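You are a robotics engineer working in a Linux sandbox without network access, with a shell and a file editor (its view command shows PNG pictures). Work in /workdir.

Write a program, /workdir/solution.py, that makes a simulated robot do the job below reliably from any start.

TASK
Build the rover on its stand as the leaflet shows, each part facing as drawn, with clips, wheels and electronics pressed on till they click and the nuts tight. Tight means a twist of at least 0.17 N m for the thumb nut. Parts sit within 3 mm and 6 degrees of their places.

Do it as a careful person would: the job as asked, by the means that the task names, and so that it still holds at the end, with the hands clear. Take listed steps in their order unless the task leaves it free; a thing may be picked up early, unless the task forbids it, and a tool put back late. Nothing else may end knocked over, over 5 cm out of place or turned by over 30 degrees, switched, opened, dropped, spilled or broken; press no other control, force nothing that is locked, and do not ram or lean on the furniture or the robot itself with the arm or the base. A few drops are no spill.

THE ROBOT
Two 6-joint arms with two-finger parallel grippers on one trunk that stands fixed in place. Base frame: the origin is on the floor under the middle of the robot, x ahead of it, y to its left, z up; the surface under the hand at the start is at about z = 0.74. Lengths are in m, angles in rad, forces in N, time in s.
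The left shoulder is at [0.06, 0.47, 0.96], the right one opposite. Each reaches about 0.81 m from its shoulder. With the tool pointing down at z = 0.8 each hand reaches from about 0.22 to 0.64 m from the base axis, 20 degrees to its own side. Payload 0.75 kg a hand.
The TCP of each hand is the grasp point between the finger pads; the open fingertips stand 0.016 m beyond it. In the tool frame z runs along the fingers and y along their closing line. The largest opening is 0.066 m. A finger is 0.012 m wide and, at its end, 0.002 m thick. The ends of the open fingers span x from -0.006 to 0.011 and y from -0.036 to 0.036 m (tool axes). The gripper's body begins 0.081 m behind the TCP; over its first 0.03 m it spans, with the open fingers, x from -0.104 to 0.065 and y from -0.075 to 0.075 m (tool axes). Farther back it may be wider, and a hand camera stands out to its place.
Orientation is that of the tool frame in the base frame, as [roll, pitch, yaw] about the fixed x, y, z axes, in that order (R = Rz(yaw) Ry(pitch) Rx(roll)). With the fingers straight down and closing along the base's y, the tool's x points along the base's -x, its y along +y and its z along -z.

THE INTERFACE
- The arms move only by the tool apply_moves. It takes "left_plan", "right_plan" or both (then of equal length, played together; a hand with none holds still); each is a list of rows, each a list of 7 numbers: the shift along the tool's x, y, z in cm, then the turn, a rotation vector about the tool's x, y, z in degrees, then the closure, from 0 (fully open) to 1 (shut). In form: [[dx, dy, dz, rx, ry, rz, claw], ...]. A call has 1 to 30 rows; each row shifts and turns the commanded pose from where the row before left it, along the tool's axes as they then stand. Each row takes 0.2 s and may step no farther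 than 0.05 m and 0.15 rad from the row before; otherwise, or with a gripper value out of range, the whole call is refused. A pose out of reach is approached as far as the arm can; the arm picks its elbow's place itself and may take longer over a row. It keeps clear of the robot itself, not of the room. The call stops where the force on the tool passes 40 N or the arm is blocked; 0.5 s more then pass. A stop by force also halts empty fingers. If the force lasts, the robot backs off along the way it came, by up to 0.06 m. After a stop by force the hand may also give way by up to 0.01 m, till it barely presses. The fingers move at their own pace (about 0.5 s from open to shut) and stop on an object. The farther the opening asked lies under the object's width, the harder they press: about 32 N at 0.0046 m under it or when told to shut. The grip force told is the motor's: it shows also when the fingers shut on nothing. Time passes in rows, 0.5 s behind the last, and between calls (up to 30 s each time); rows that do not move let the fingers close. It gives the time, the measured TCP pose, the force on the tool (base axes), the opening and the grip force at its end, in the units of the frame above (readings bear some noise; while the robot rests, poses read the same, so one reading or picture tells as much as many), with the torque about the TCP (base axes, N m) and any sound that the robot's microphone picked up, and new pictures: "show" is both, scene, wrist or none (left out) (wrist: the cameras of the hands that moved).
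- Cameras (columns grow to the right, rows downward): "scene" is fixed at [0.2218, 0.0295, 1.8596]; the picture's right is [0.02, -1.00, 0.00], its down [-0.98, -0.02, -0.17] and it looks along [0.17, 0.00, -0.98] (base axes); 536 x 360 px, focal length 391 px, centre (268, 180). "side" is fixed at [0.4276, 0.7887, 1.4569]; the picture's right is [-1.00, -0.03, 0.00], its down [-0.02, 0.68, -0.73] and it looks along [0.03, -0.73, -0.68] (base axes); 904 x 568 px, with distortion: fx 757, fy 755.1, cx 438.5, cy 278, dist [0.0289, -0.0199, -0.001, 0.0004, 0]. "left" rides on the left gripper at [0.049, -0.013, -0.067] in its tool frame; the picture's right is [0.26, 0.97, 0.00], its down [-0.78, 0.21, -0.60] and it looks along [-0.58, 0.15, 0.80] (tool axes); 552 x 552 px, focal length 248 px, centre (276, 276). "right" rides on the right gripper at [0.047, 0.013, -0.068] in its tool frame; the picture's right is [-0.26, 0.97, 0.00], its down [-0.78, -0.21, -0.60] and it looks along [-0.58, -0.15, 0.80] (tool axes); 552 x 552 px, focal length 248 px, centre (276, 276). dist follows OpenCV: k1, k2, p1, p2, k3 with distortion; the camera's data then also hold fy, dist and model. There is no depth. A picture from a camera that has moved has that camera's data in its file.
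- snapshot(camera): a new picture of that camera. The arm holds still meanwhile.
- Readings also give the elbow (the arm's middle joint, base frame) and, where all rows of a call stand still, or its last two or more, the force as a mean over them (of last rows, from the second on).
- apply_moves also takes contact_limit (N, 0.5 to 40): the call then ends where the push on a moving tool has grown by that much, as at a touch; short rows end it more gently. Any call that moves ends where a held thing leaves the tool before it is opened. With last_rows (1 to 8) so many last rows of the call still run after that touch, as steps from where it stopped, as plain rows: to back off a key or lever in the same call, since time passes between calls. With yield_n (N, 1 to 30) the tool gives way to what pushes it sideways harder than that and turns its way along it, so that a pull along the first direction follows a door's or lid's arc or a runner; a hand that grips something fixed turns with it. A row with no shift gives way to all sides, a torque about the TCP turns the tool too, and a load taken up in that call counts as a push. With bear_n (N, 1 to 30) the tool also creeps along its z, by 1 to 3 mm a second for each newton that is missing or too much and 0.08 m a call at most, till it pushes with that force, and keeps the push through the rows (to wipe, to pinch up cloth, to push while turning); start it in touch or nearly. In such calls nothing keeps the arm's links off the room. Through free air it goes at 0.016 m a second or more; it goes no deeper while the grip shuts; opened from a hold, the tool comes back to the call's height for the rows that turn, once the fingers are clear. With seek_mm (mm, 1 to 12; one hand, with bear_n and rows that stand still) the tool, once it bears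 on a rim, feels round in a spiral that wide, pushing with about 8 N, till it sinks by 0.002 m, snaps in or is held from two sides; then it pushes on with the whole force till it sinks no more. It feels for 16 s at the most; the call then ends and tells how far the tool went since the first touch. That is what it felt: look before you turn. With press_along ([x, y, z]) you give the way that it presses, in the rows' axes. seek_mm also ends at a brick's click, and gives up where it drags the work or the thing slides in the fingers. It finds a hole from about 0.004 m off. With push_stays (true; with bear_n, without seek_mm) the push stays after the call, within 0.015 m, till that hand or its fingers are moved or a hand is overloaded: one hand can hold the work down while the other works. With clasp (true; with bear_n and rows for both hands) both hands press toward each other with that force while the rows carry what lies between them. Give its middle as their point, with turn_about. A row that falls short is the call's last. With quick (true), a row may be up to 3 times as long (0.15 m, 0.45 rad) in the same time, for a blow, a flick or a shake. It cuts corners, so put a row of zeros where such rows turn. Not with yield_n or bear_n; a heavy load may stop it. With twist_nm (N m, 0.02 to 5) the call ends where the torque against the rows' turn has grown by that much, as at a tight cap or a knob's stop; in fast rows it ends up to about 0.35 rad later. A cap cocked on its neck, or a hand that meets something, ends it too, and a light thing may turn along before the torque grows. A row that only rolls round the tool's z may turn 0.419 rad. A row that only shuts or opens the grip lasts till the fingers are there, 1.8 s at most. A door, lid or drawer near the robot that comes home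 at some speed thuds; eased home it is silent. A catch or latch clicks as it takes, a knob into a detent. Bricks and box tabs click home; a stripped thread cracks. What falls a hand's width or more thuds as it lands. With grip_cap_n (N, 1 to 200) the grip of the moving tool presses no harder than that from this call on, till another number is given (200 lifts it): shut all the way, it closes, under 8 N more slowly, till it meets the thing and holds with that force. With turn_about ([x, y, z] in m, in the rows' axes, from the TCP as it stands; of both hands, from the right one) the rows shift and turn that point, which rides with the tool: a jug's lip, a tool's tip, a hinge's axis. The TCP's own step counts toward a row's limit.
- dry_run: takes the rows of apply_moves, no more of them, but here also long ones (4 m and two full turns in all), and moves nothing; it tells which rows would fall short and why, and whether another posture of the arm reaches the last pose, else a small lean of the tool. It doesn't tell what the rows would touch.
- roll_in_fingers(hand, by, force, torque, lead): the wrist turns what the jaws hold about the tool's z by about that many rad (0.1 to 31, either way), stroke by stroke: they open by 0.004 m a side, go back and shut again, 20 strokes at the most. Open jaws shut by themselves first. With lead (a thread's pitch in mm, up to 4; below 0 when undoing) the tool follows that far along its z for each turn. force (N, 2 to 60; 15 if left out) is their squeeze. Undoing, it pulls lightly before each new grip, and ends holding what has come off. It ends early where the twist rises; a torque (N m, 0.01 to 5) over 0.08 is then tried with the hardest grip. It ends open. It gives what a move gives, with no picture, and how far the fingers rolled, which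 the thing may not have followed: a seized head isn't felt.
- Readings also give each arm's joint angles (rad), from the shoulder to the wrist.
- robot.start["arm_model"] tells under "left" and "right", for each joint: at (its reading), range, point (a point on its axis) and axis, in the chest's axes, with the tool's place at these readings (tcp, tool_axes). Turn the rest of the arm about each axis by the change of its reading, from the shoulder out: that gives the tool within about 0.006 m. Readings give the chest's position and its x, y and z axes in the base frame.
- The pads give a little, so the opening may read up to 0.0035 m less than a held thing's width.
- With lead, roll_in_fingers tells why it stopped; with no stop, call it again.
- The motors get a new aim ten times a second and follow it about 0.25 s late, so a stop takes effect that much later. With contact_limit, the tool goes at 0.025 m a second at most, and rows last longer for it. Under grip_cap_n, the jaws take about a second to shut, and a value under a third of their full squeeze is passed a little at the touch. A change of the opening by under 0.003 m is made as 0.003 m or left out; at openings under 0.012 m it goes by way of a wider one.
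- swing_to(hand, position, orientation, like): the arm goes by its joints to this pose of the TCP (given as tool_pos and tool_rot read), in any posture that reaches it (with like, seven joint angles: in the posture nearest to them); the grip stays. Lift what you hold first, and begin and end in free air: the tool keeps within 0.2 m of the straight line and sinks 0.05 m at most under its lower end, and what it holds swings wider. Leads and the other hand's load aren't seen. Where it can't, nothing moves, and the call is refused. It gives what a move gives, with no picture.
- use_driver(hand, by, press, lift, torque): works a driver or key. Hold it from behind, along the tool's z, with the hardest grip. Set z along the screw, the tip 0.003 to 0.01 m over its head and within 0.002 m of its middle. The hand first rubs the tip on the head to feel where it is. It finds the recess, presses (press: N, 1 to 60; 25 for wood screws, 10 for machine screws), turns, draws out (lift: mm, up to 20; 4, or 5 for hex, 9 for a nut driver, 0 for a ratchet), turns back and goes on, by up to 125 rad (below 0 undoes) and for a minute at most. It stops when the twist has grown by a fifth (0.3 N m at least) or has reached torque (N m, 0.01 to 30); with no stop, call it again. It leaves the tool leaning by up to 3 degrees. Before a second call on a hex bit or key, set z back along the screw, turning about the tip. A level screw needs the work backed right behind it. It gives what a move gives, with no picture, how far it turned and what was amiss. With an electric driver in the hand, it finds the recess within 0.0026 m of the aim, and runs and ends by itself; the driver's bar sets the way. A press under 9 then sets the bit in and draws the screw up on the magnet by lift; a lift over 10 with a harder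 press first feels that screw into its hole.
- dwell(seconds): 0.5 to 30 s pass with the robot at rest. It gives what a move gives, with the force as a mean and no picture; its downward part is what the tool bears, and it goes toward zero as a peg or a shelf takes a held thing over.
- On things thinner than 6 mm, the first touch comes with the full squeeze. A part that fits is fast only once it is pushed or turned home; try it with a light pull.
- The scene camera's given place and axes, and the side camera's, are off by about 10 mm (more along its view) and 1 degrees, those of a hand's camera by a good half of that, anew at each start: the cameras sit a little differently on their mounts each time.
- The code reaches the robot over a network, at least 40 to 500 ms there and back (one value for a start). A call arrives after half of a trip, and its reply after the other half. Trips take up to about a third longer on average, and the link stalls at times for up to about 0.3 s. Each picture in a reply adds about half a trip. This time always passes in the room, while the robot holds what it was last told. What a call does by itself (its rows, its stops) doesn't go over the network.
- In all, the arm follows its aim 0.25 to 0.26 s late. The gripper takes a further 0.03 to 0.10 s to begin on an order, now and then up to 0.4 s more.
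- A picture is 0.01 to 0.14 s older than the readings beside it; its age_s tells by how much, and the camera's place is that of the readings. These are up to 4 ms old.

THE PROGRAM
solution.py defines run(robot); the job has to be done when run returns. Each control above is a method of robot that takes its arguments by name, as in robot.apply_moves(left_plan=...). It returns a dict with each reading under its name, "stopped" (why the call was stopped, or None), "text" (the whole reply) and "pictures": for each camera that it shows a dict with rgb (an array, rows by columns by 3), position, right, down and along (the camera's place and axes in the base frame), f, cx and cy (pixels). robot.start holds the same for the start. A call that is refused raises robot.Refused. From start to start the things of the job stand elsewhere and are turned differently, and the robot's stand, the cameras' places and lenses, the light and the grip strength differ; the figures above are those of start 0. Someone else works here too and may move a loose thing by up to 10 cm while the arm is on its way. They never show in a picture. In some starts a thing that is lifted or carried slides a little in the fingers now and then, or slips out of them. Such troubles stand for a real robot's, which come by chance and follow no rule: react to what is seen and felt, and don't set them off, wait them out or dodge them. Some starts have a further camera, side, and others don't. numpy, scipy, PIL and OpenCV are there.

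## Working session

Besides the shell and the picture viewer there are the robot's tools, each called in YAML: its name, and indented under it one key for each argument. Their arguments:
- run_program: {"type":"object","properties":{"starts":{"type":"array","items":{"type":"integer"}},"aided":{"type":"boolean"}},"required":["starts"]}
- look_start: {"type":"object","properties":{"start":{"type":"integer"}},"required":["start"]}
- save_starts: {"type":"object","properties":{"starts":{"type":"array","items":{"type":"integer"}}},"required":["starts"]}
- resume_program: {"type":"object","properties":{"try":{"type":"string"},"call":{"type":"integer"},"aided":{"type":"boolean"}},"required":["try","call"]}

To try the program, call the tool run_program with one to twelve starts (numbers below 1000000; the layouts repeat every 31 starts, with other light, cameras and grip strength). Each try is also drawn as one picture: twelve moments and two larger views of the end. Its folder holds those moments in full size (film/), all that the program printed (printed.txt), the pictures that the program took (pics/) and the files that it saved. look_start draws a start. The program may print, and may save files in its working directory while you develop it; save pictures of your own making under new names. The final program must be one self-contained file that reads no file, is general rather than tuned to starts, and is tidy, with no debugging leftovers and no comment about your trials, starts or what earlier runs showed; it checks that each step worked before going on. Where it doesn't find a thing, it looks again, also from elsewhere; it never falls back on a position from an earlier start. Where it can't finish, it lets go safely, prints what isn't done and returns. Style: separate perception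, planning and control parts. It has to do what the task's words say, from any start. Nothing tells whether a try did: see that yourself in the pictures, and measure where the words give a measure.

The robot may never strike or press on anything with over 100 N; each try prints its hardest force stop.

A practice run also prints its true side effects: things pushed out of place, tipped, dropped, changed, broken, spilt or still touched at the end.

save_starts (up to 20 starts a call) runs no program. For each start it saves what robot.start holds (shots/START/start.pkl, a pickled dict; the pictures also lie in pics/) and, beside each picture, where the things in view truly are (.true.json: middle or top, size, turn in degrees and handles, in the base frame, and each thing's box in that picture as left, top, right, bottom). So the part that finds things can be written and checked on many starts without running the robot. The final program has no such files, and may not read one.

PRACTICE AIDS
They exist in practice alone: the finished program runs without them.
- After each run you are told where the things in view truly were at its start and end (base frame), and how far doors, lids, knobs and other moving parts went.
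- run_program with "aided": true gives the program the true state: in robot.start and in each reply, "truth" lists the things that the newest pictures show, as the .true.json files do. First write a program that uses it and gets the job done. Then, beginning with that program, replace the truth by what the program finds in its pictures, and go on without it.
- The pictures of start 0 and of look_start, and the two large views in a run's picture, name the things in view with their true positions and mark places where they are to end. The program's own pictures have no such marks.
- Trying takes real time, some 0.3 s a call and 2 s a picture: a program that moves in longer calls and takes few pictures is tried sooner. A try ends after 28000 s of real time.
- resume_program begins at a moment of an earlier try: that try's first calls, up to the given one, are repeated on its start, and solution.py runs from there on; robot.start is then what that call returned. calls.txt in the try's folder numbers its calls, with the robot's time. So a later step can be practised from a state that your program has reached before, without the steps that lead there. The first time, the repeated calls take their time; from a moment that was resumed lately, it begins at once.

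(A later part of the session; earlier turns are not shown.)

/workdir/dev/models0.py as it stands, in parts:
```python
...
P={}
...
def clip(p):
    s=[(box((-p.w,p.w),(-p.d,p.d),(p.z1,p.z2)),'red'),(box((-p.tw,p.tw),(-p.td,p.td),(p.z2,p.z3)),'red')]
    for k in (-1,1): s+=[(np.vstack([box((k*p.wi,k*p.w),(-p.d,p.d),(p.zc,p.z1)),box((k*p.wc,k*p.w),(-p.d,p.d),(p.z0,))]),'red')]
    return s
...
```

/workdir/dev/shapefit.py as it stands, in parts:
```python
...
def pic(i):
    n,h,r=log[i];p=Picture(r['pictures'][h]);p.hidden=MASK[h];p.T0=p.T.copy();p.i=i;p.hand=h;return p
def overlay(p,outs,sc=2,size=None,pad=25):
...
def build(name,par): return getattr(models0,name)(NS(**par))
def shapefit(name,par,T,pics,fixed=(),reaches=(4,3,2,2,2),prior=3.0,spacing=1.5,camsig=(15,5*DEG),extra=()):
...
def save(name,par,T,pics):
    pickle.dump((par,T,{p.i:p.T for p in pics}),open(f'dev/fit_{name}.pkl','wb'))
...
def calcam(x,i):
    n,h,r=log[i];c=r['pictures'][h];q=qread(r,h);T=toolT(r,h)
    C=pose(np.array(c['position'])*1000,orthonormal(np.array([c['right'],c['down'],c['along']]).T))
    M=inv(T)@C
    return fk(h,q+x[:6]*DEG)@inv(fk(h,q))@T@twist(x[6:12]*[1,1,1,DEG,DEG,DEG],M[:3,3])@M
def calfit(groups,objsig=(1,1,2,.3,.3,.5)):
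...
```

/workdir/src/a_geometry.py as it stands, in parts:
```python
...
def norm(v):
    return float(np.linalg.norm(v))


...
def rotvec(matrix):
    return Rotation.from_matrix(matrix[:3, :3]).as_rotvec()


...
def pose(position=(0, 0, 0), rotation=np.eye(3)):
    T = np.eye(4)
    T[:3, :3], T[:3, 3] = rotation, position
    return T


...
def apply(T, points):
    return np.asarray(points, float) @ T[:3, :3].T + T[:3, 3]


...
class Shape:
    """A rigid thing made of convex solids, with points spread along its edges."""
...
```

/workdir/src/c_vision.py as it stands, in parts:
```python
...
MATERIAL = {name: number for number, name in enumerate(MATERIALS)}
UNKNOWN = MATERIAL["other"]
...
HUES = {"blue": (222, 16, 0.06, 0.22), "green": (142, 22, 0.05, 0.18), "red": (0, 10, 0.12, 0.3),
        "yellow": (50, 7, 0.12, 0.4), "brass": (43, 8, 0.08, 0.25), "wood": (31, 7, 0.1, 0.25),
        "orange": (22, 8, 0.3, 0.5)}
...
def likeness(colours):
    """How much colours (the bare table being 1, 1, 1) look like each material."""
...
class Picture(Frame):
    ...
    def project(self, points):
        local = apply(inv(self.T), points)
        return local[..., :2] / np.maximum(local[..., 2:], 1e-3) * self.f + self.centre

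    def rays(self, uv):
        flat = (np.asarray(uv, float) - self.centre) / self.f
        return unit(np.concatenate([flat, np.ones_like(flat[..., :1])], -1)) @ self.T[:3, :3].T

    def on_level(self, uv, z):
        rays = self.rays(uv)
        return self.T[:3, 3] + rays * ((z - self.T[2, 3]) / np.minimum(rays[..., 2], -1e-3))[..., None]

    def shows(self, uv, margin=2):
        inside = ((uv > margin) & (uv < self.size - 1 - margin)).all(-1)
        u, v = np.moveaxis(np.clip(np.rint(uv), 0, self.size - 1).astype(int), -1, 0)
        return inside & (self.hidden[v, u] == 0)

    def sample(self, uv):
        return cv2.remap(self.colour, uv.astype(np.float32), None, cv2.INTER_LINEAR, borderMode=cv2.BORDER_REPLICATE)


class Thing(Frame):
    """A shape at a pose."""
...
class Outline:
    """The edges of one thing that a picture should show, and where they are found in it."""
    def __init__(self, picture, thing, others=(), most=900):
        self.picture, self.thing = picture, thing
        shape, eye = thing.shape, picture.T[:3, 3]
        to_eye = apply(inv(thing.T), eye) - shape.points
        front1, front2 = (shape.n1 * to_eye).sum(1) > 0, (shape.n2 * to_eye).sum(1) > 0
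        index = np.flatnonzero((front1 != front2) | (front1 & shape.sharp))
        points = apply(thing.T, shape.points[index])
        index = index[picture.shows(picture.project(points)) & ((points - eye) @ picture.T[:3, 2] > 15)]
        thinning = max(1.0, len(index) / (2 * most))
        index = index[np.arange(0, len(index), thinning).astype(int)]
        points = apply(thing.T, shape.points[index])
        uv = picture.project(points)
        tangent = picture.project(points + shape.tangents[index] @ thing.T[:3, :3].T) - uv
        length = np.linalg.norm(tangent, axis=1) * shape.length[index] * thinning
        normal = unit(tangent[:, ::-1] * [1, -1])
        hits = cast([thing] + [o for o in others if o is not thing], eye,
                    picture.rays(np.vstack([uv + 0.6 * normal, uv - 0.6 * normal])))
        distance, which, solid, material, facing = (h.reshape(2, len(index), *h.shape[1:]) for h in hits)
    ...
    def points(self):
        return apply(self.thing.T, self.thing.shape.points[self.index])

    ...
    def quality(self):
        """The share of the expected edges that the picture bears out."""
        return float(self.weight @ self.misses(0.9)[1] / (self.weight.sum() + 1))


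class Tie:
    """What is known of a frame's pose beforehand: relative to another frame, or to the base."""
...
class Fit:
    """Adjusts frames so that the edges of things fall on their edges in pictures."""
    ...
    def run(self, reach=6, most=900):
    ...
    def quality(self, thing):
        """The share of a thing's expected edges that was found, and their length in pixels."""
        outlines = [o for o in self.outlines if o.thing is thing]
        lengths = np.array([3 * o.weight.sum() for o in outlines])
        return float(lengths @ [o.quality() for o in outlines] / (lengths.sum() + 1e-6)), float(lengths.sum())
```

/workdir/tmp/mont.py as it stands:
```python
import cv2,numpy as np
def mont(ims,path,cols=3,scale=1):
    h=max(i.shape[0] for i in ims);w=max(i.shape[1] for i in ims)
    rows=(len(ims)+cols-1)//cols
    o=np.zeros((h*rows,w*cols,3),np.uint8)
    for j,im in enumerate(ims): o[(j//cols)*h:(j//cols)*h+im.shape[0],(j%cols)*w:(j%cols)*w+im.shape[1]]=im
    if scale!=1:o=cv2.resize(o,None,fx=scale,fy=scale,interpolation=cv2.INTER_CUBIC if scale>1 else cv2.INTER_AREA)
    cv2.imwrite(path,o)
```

View /workdir/tmp/a.png

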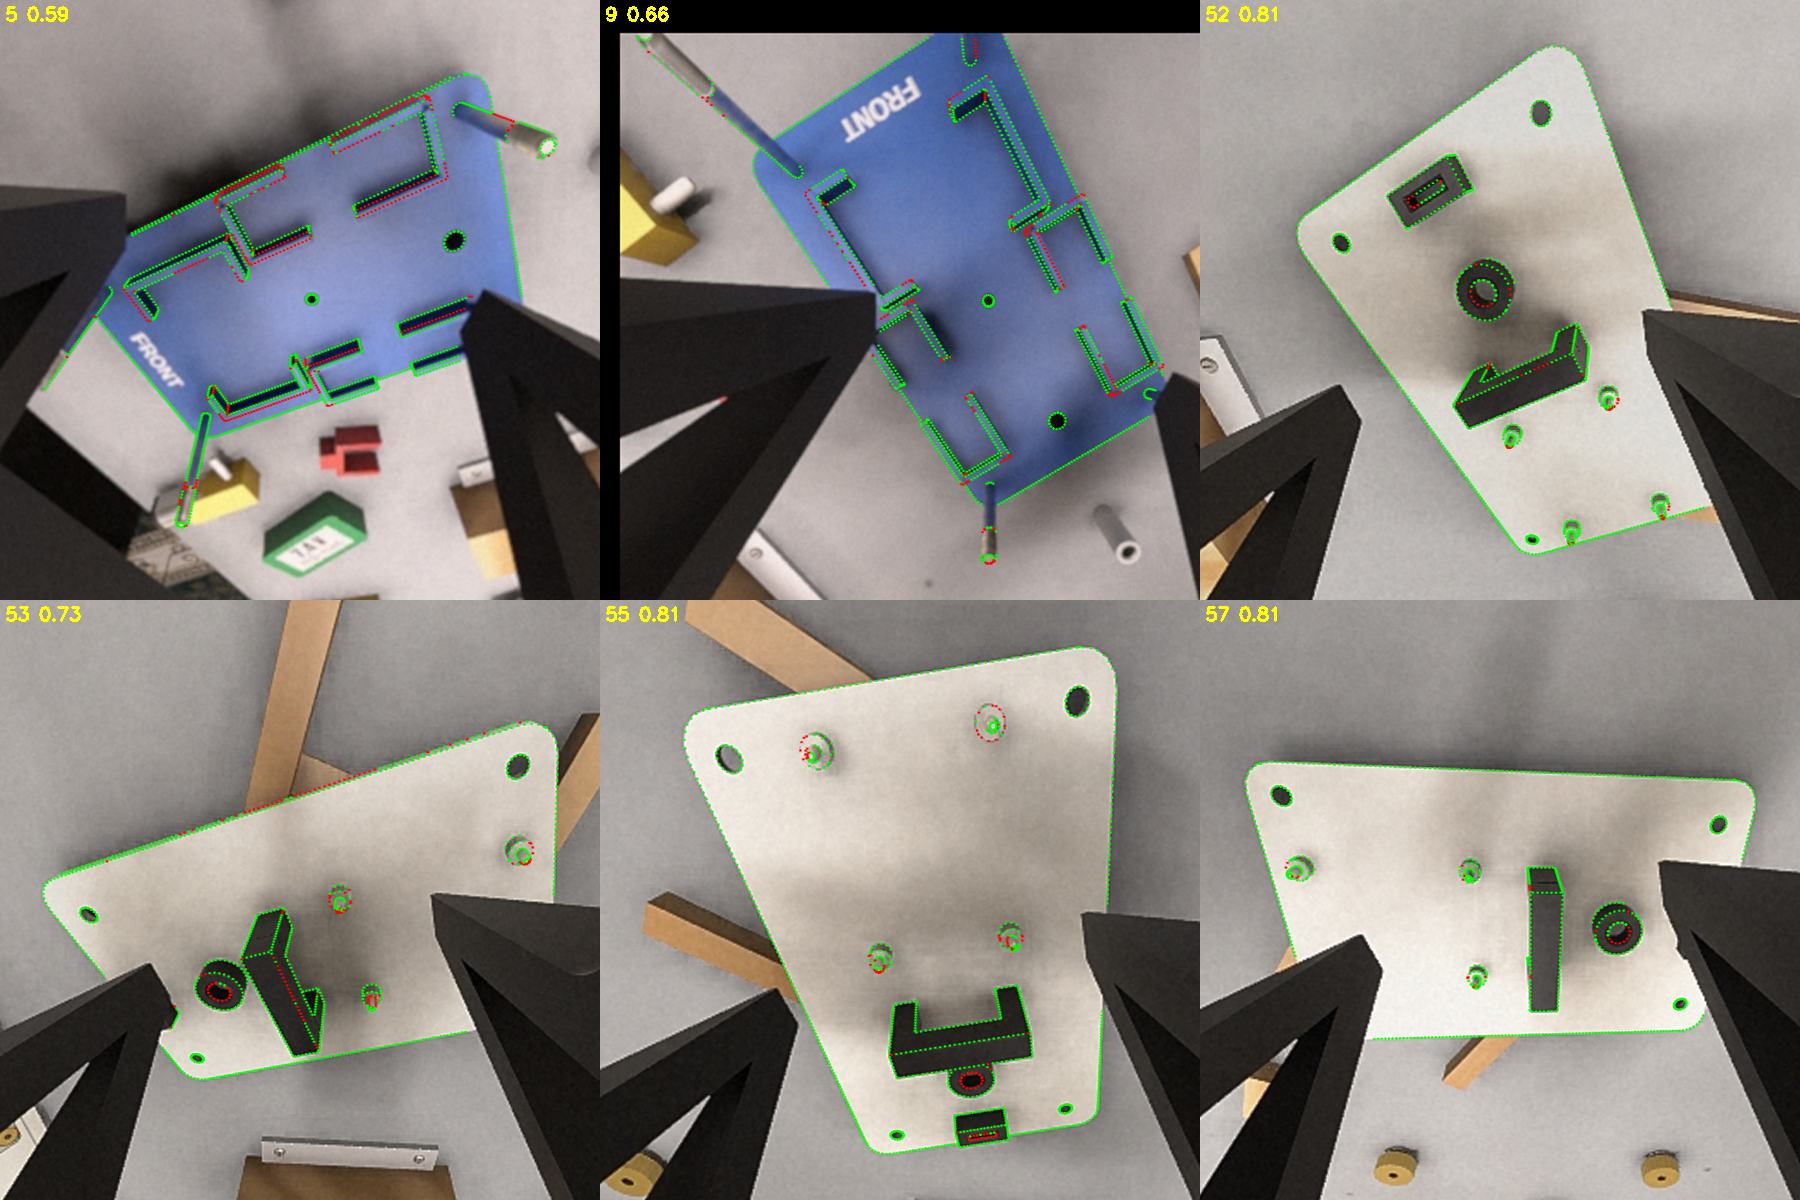

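```bash
cd /workdir; cat >> src/c_vision.py <<'E'


class Matcher:
    """Slides outlines over a part of a picture to find where they match best."""

    def __init__(self, picture, middle, half, slack=1.2):
        self.picture, self.half = picture, int(half)
        self.corner = np.rint(middle).astype(int) - self.half
        v, u = np.mgrid[:2 * self.half + 1, :2 * self.half + 1]
        uv = np.stack([u, v], -1) + self.corner
        colours, shown = picture.sample(uv), picture.shows(uv, 0)
        du, dv = cv2.Sobel(colours, -1, 1, 0) / 8, cv2.Sobel(colours, -1, 0, 1) / 8
        slopes = [np.sqrt(((du * np.cos(a) + dv * np.sin(a)) ** 2).mean(-1)) for a in np.arange(8) * np.pi / 8]
        floor = 0.008 + 0.02 * colours.mean(-1)
        self.edges = []
        for k in range(8):
            edge = np.maximum(slopes[k] - slopes[k - 4], 0)
            edge = np.where(shown, edge ** 2 / (edge ** 2 + floor ** 2), 0.3).astype(np.float32)
            self.edges.append(cv2.GaussianBlur(edge, (0, 0), slack))
        self.looks = np.where(shown, np.moveaxis(likeness(colours), -1, 0), 0.3).astype(np.float32)

    def best_shift(self, outline, reach):
        """The best score of an outline and its shift in pixels."""
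        uv = self.picture.project(outline.points()) - self.corner
        turn = np.rint(np.arctan2(outline.normal[:, 1], outline.normal[:, 0]) / np.pi * 8).astype(int) % 8
        spots = np.rint([uv, uv + 1.8 * outline.normal, uv - 1.8 * outline.normal]).astype(int)
        spots = np.clip(spots, reach, 2 * self.half - reach)
        total = np.zeros((2 * reach + 1,) * 2, np.float32)
        for k, (a, b) in enumerate(outline.material.T):
            here, plus, minus = ((slice(v - reach, v + reach + 1), slice(u - reach, u + reach + 1))
                                 for u, v in spots[:, k])
            if a == UNKNOWN:
                a, b, plus, minus = b, a, minus, plus
            if b != UNKNOWN:
                colour = (self.looks[a][plus] + self.looks[b][minus]) / 2
            elif a < len(HUES) or a == MATERIAL["black"]:
                colour = self.looks[a][plus] * (1 - 0.8 * self.looks[a][minus])
            else:
                colour = self.looks[a][plus]
            total += outline.weight[k] * (self.edges[turn[k]][here] + 0.2) * (colour + 0.15)
        v, u = np.unravel_index(total.argmax(), total.shape)
        return float(total[v, u] / (outline.weight.sum() + 3)), np.array([u - reach, v - reach])


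def match_poses(picture, shape, poses, reach, others=(), level=True):
    """Ranks poses of a shape, each shifted by up to reach mm (on its level, or across the view)."""
    middles = np.array([apply(T, shape.centre) for T in poses])
    local = apply(inv(picture.T), middles.mean(0))
    if local[2] < 20:
        return []
    scale = picture.f / local[2]
    pixels = int(np.clip(reach * scale, 2, 60))
    extent = (shape.radius + np.linalg.norm(middles - middles.mean(0), axis=1).max()) * scale * norm(local) / local[2]
    matcher = Matcher(picture, picture.project(middles.mean(0)), min(extent + pixels + 6, 420))
    ranked = []
    for T, middle in zip(poses, middles):
        outline = Outline(picture, Thing(shape, T), others, most=70)
        if len(outline.index) > 5:
            score, shift = matcher.best_shift(outline, pixels)
            uv, eye = picture.project(middle) + shift, picture.T[:3, 3]
            moved = picture.on_level(uv, middle[2]) if level else eye + picture.rays(uv) * norm(middle - eye)
            ranked.append((score, pose(moved - middle) @ T))
    return sorted(ranked, key=lambda entry: -entry[0])
E
cat > tmp/f2.py <<'E'
exec(open('dev/shapefit.py').read())
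xl=np.load('dev/cal_left.npy')
_,T,cams=pickle.load(open('dev/fit_deck.pkl','rb'))
xr,r=calfit([(T,cams)],objsig=(3,3,4,10,10,.5));print(xr,r.std(0)*[1,1,1,.3,.3,.3]);np.save('dev/cal_right.npy',xr)
I=np.eye(3)
jobs=dict(wheel=(range(21,28),[258,294,776],[I]),motor=(range(28,34),[238,63,751],[I,rot([0,np.pi,0])]),clip=(range(34,40),[335,48,748],[rot([np.pi/2,0,0])]),battery=(range(40,46),[280,-18,740],[I]),
 stand=(range(46,52),[436,-55,740],[I]),beacon=(range(59,65),[319,-386,751],[rot([np.pi/2,0,0])]),board=(range(65,71),[413,-544,740],[I]),sensor=(range(71,79),[528,-498,753],[rot([np.pi/2,0,0])]),nut=(range(79,81),[568,-437,740],[I]))
ims=[]
for name in sys.argv[1:]:
    idx,c,rests=jobs[name];par=dict(P[name]);sh=Shape(build(name,par),1.5)
    pics=[pic(i) for i in idx]
    for p in pics: p.T=p.T0=calcam(xl if p.hand=='left' else xr,p.i)
    poses=[]
    for R in rests:
        for a in range(0,360,10):
            T=pose(c,rot([0,0,a*DEG])@R);T[:2,3]-=(T[:3,:3]@sh.centre)[:2];poses.append(T)
    best=None;t=time.time()
    for p0 in pics[:3]:
      for s,T in match_poses(p0,sh,poses,20)[:2]:
        th=Thing(sh,T);F=Fit([(p,th) for p in pics],[Tie(th,(10,10,4),(3*DEG,3*DEG,.2))]).run(10,200);q=F.quality(th)[0]
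        if best is None or q>best[0]:best=(q,th.T)
    T=best[1];print(name,time.time()-t,best[0],T[:3,3],rotvec(T)/DEG)
    fixed=dict(wheel=['r'],motor=['y1','h'],clip=['z3'],battery=['h'],stand=['ya','t'],beacon=[],board=['t'],sensor=[],nut=['h'])[name]
    for it in range(3):
        th,outs=shapefit(name,par,T,pics,reaches=(7,5,4,3) if it==0 else (3,2,2),camsig=(1,.4*DEG),fixed=fixed,spacing=1) if it==2 else (lambda o:o)(shapefit(name,par,T,pics,reaches=(7,5,4,3) if it==0 else (3,2,2),camsig=(1,.4*DEG),fixed=fixed,spacing=1))
        if it<2:
            for p in pics:p.T=p.T0
            Fit([(p,th) for p in pics],[Tie(th,(10,10,4),(3*DEG,3*DEG,.2))]).run(4);T=th.T
    print(T[:3,3],T[:3,2]);save(name,par,T,pics)
    ims+=[overlay(pics[i],[outs[i]],size=380,pad=10) for i in ([0,1,2,4,len(pics)-1] if len(pics)>4 else [0,1,0,1,0])]
mont(ims,'tmp/a.png',5)
E
python3 tmp/f2.py wheel motor clip battery | awk '!/^quality/' | awk '{a[NR]=$0} END{for(i=1;i<=NR;i++) if(i==1|| (i-2)%5==0||(i-2)%5>=3) print a[i]}'
```

```text
[ 0.82 -0.43  0.11 -1.23 -0.7   3.86 -3.81 10.38 -3.62 -0.34  0.16  0.37  1.66  0.39 -1.03 -6.61  1.58  0.06] [0.25 0.12 0.15 0.08 0.03 0.03]Traceback (most recent call last):
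  File "/workdir/tmp/f2.py", line 20, in <module>
    th=Thing(sh,T);F=Fit([(p,th) for p in pics],[Tie(th,(10,10,4),(3*DEG,3*DEG,.2))]).run(10,200);q=F.quality(th)[0]
                     ~~~~~~~~~~~~~~~~~~~~~~~~~~~~~~~~~~~~~~~~~~~~~~~~~~~~~~~~~~~~~~~~~~~~^^^^^^^^
  File "<string>", line 232, in run
  File "<string>", line 129, in __init__
IndexError: index 577 is out of bounds for axis 0 with size 577
```

View /workdir/tmp/a.png

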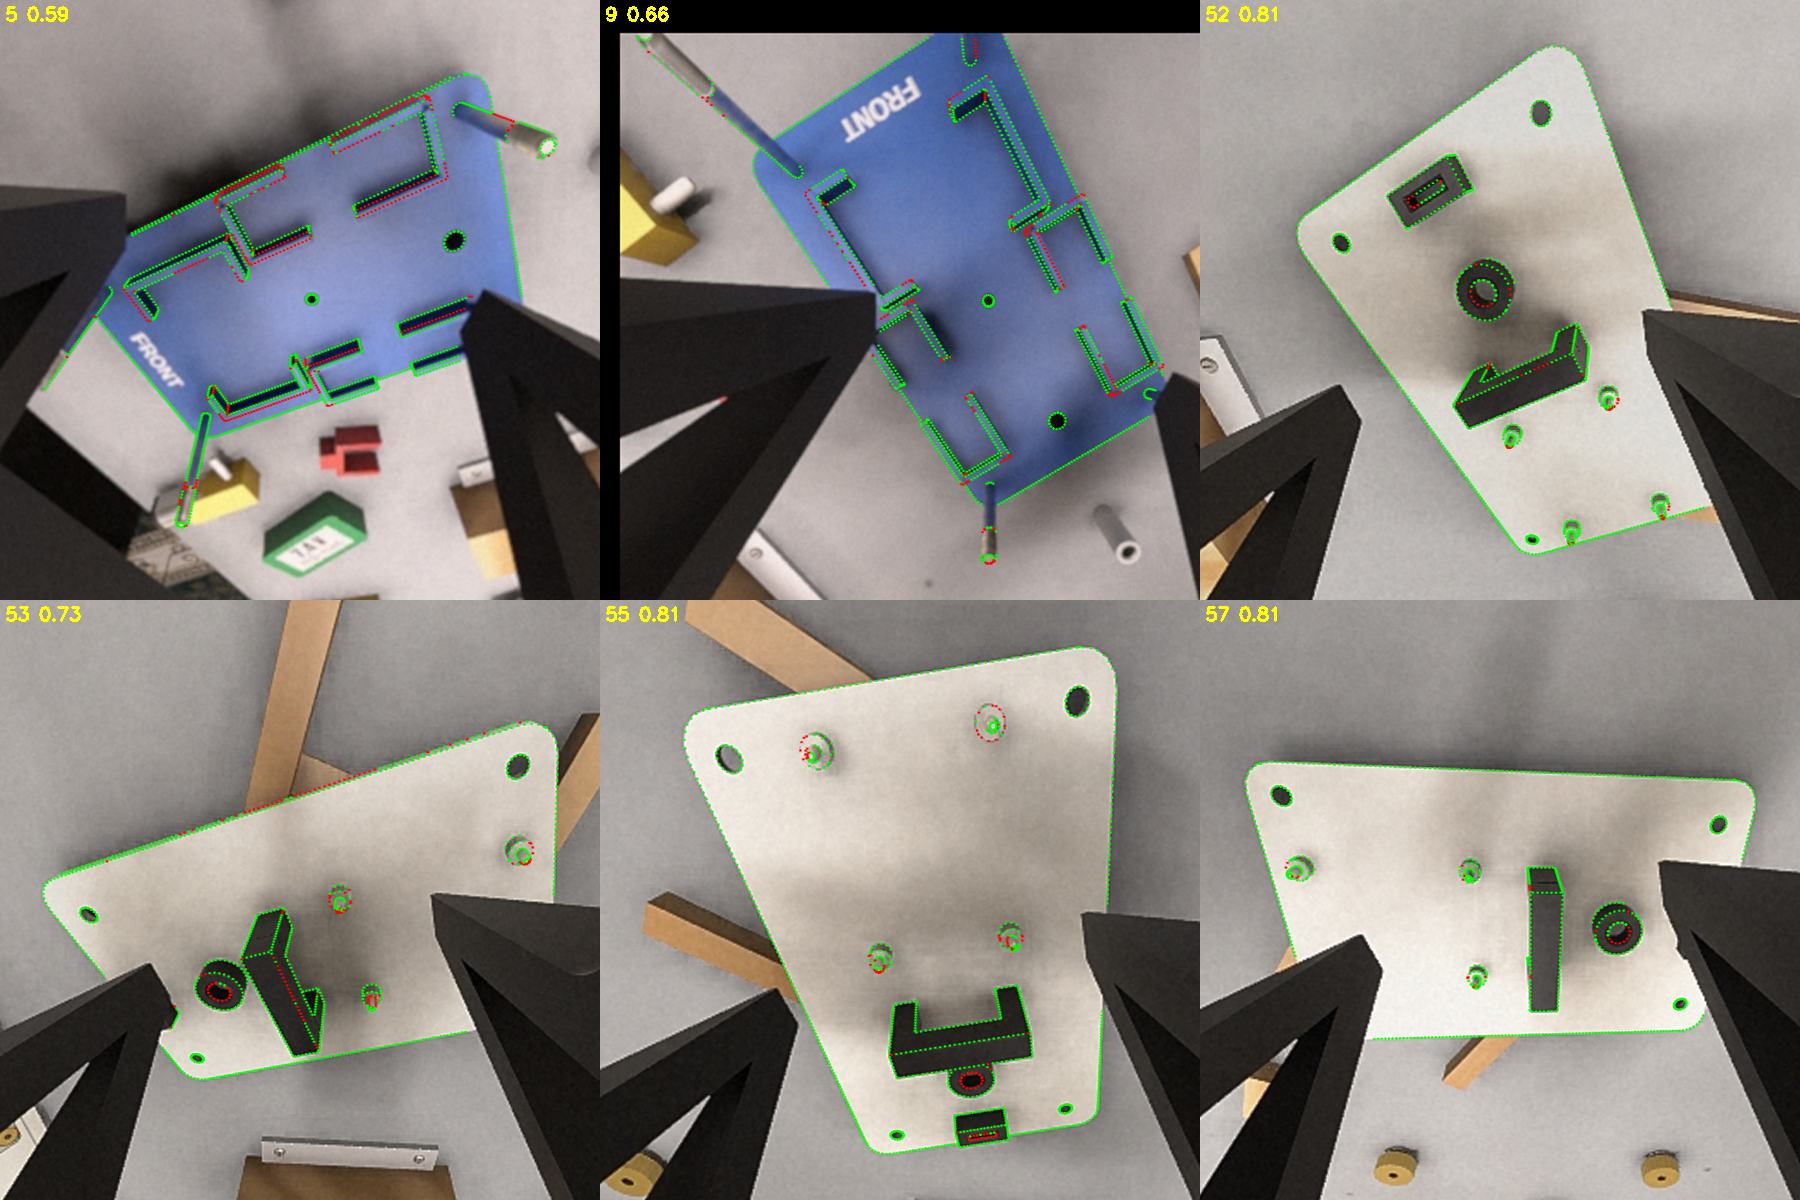

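```bash
cd /workdir; sed -i 's/index = index\[np.arange(0, len(index), thinning).astype(int)\]/index = index[np.arange(0, len(index) - 0.5, thinning).astype(int)]/' src/c_vision.py
cat > tmp/flt.sh <<'E'
awk '!/^quality/' | awk '{a[NR]=$0} END{for(i=2;i<=NR;i++) if((i-2)%5==0||(i-2)%5>=3) print a[i]}'
E
python3 tmp/f2.py wheel motor clip battery | sh tmp/flt.sh
```

```text
wheel 0.911935567855835 0.3777104262666986 [259.11 294.   774.42] [ 0.    1.12 97.49]
wheel c=2.84 w=12.72 hr=24.26 br=3.78(~0.2) cr=6.14(~3.0) ch=0.33(~3.0) sr=5.07 sd=15.82 sa=11.55
[259.19 294.01 775.02] [-0.07 -0.    1.  ]
motor 1.1479244232177734 0.6612434605060427 [237.99  55.56 748.9 ] [-124.95 -127.66    0.92]
motor w=9.61 y0=-12.77(~0.2) y2=-31.19(~0.2) y3=-34.96(~0.2) cr=10.26 er=10.01 sr=2.56 sx=27.04(~0.2) c=1.02(~0.2) sc=1.68(~0.3) sy=23.57
[238.24  55.58 748.47] [-0.02  0.01 -1.  ]
clip 0.6869654655456543 0.5934694412312063 [334.22  47.63 744.97] [ 57.56 -84.91 -85.85]
clip w=13.33 d=7.54 z0=-17.56(~0.2) zc=-15.22(~0.4) z1=4.37 z2=8.41 tw=5.99 td=7.59(~0.2) wi=9.90 wc=11.07(~0.2)
[334.13  47.65 745.22] [-0.92  0.38 -0.  ]
battery 0.9830837249755859 0.7380757887708518 [279.52 -17.63 737.47] [-0.26 -0.17 20.75]
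battery a=34.97 b=19.01 r=4.25(~0.2) la=25.18 lb=13.16
[279.49 -17.57 737.5 ] [-0.  0.  1.]
```

```bash
cd /workdir; ls; wc -l src/* dev/*.py tmp/*.py
```

```text
dev
pics
runs
shots
solution.py
src
start0
tmp
  190 src/a_geometry.py
  334 src/c_vision.py
   73 dev/models0.py
  108 dev/shapefit.py
   22 dev/x1.py
   41 dev/x2.py
   20 dev/x3.py
   80 dev/xlib.py
    8 tmp/bp.py
   18 tmp/f1.py
   31 tmp/f2.py
   11 tmp/fr.py
   28 tmp/k.py
   15 tmp/lst.py
   12 tmp/lst2.py
    8 tmp/mont.py
   25 tmp/rect.py
   12 tmp/tri.py
   10 tmp/v.py
 1046 total
```

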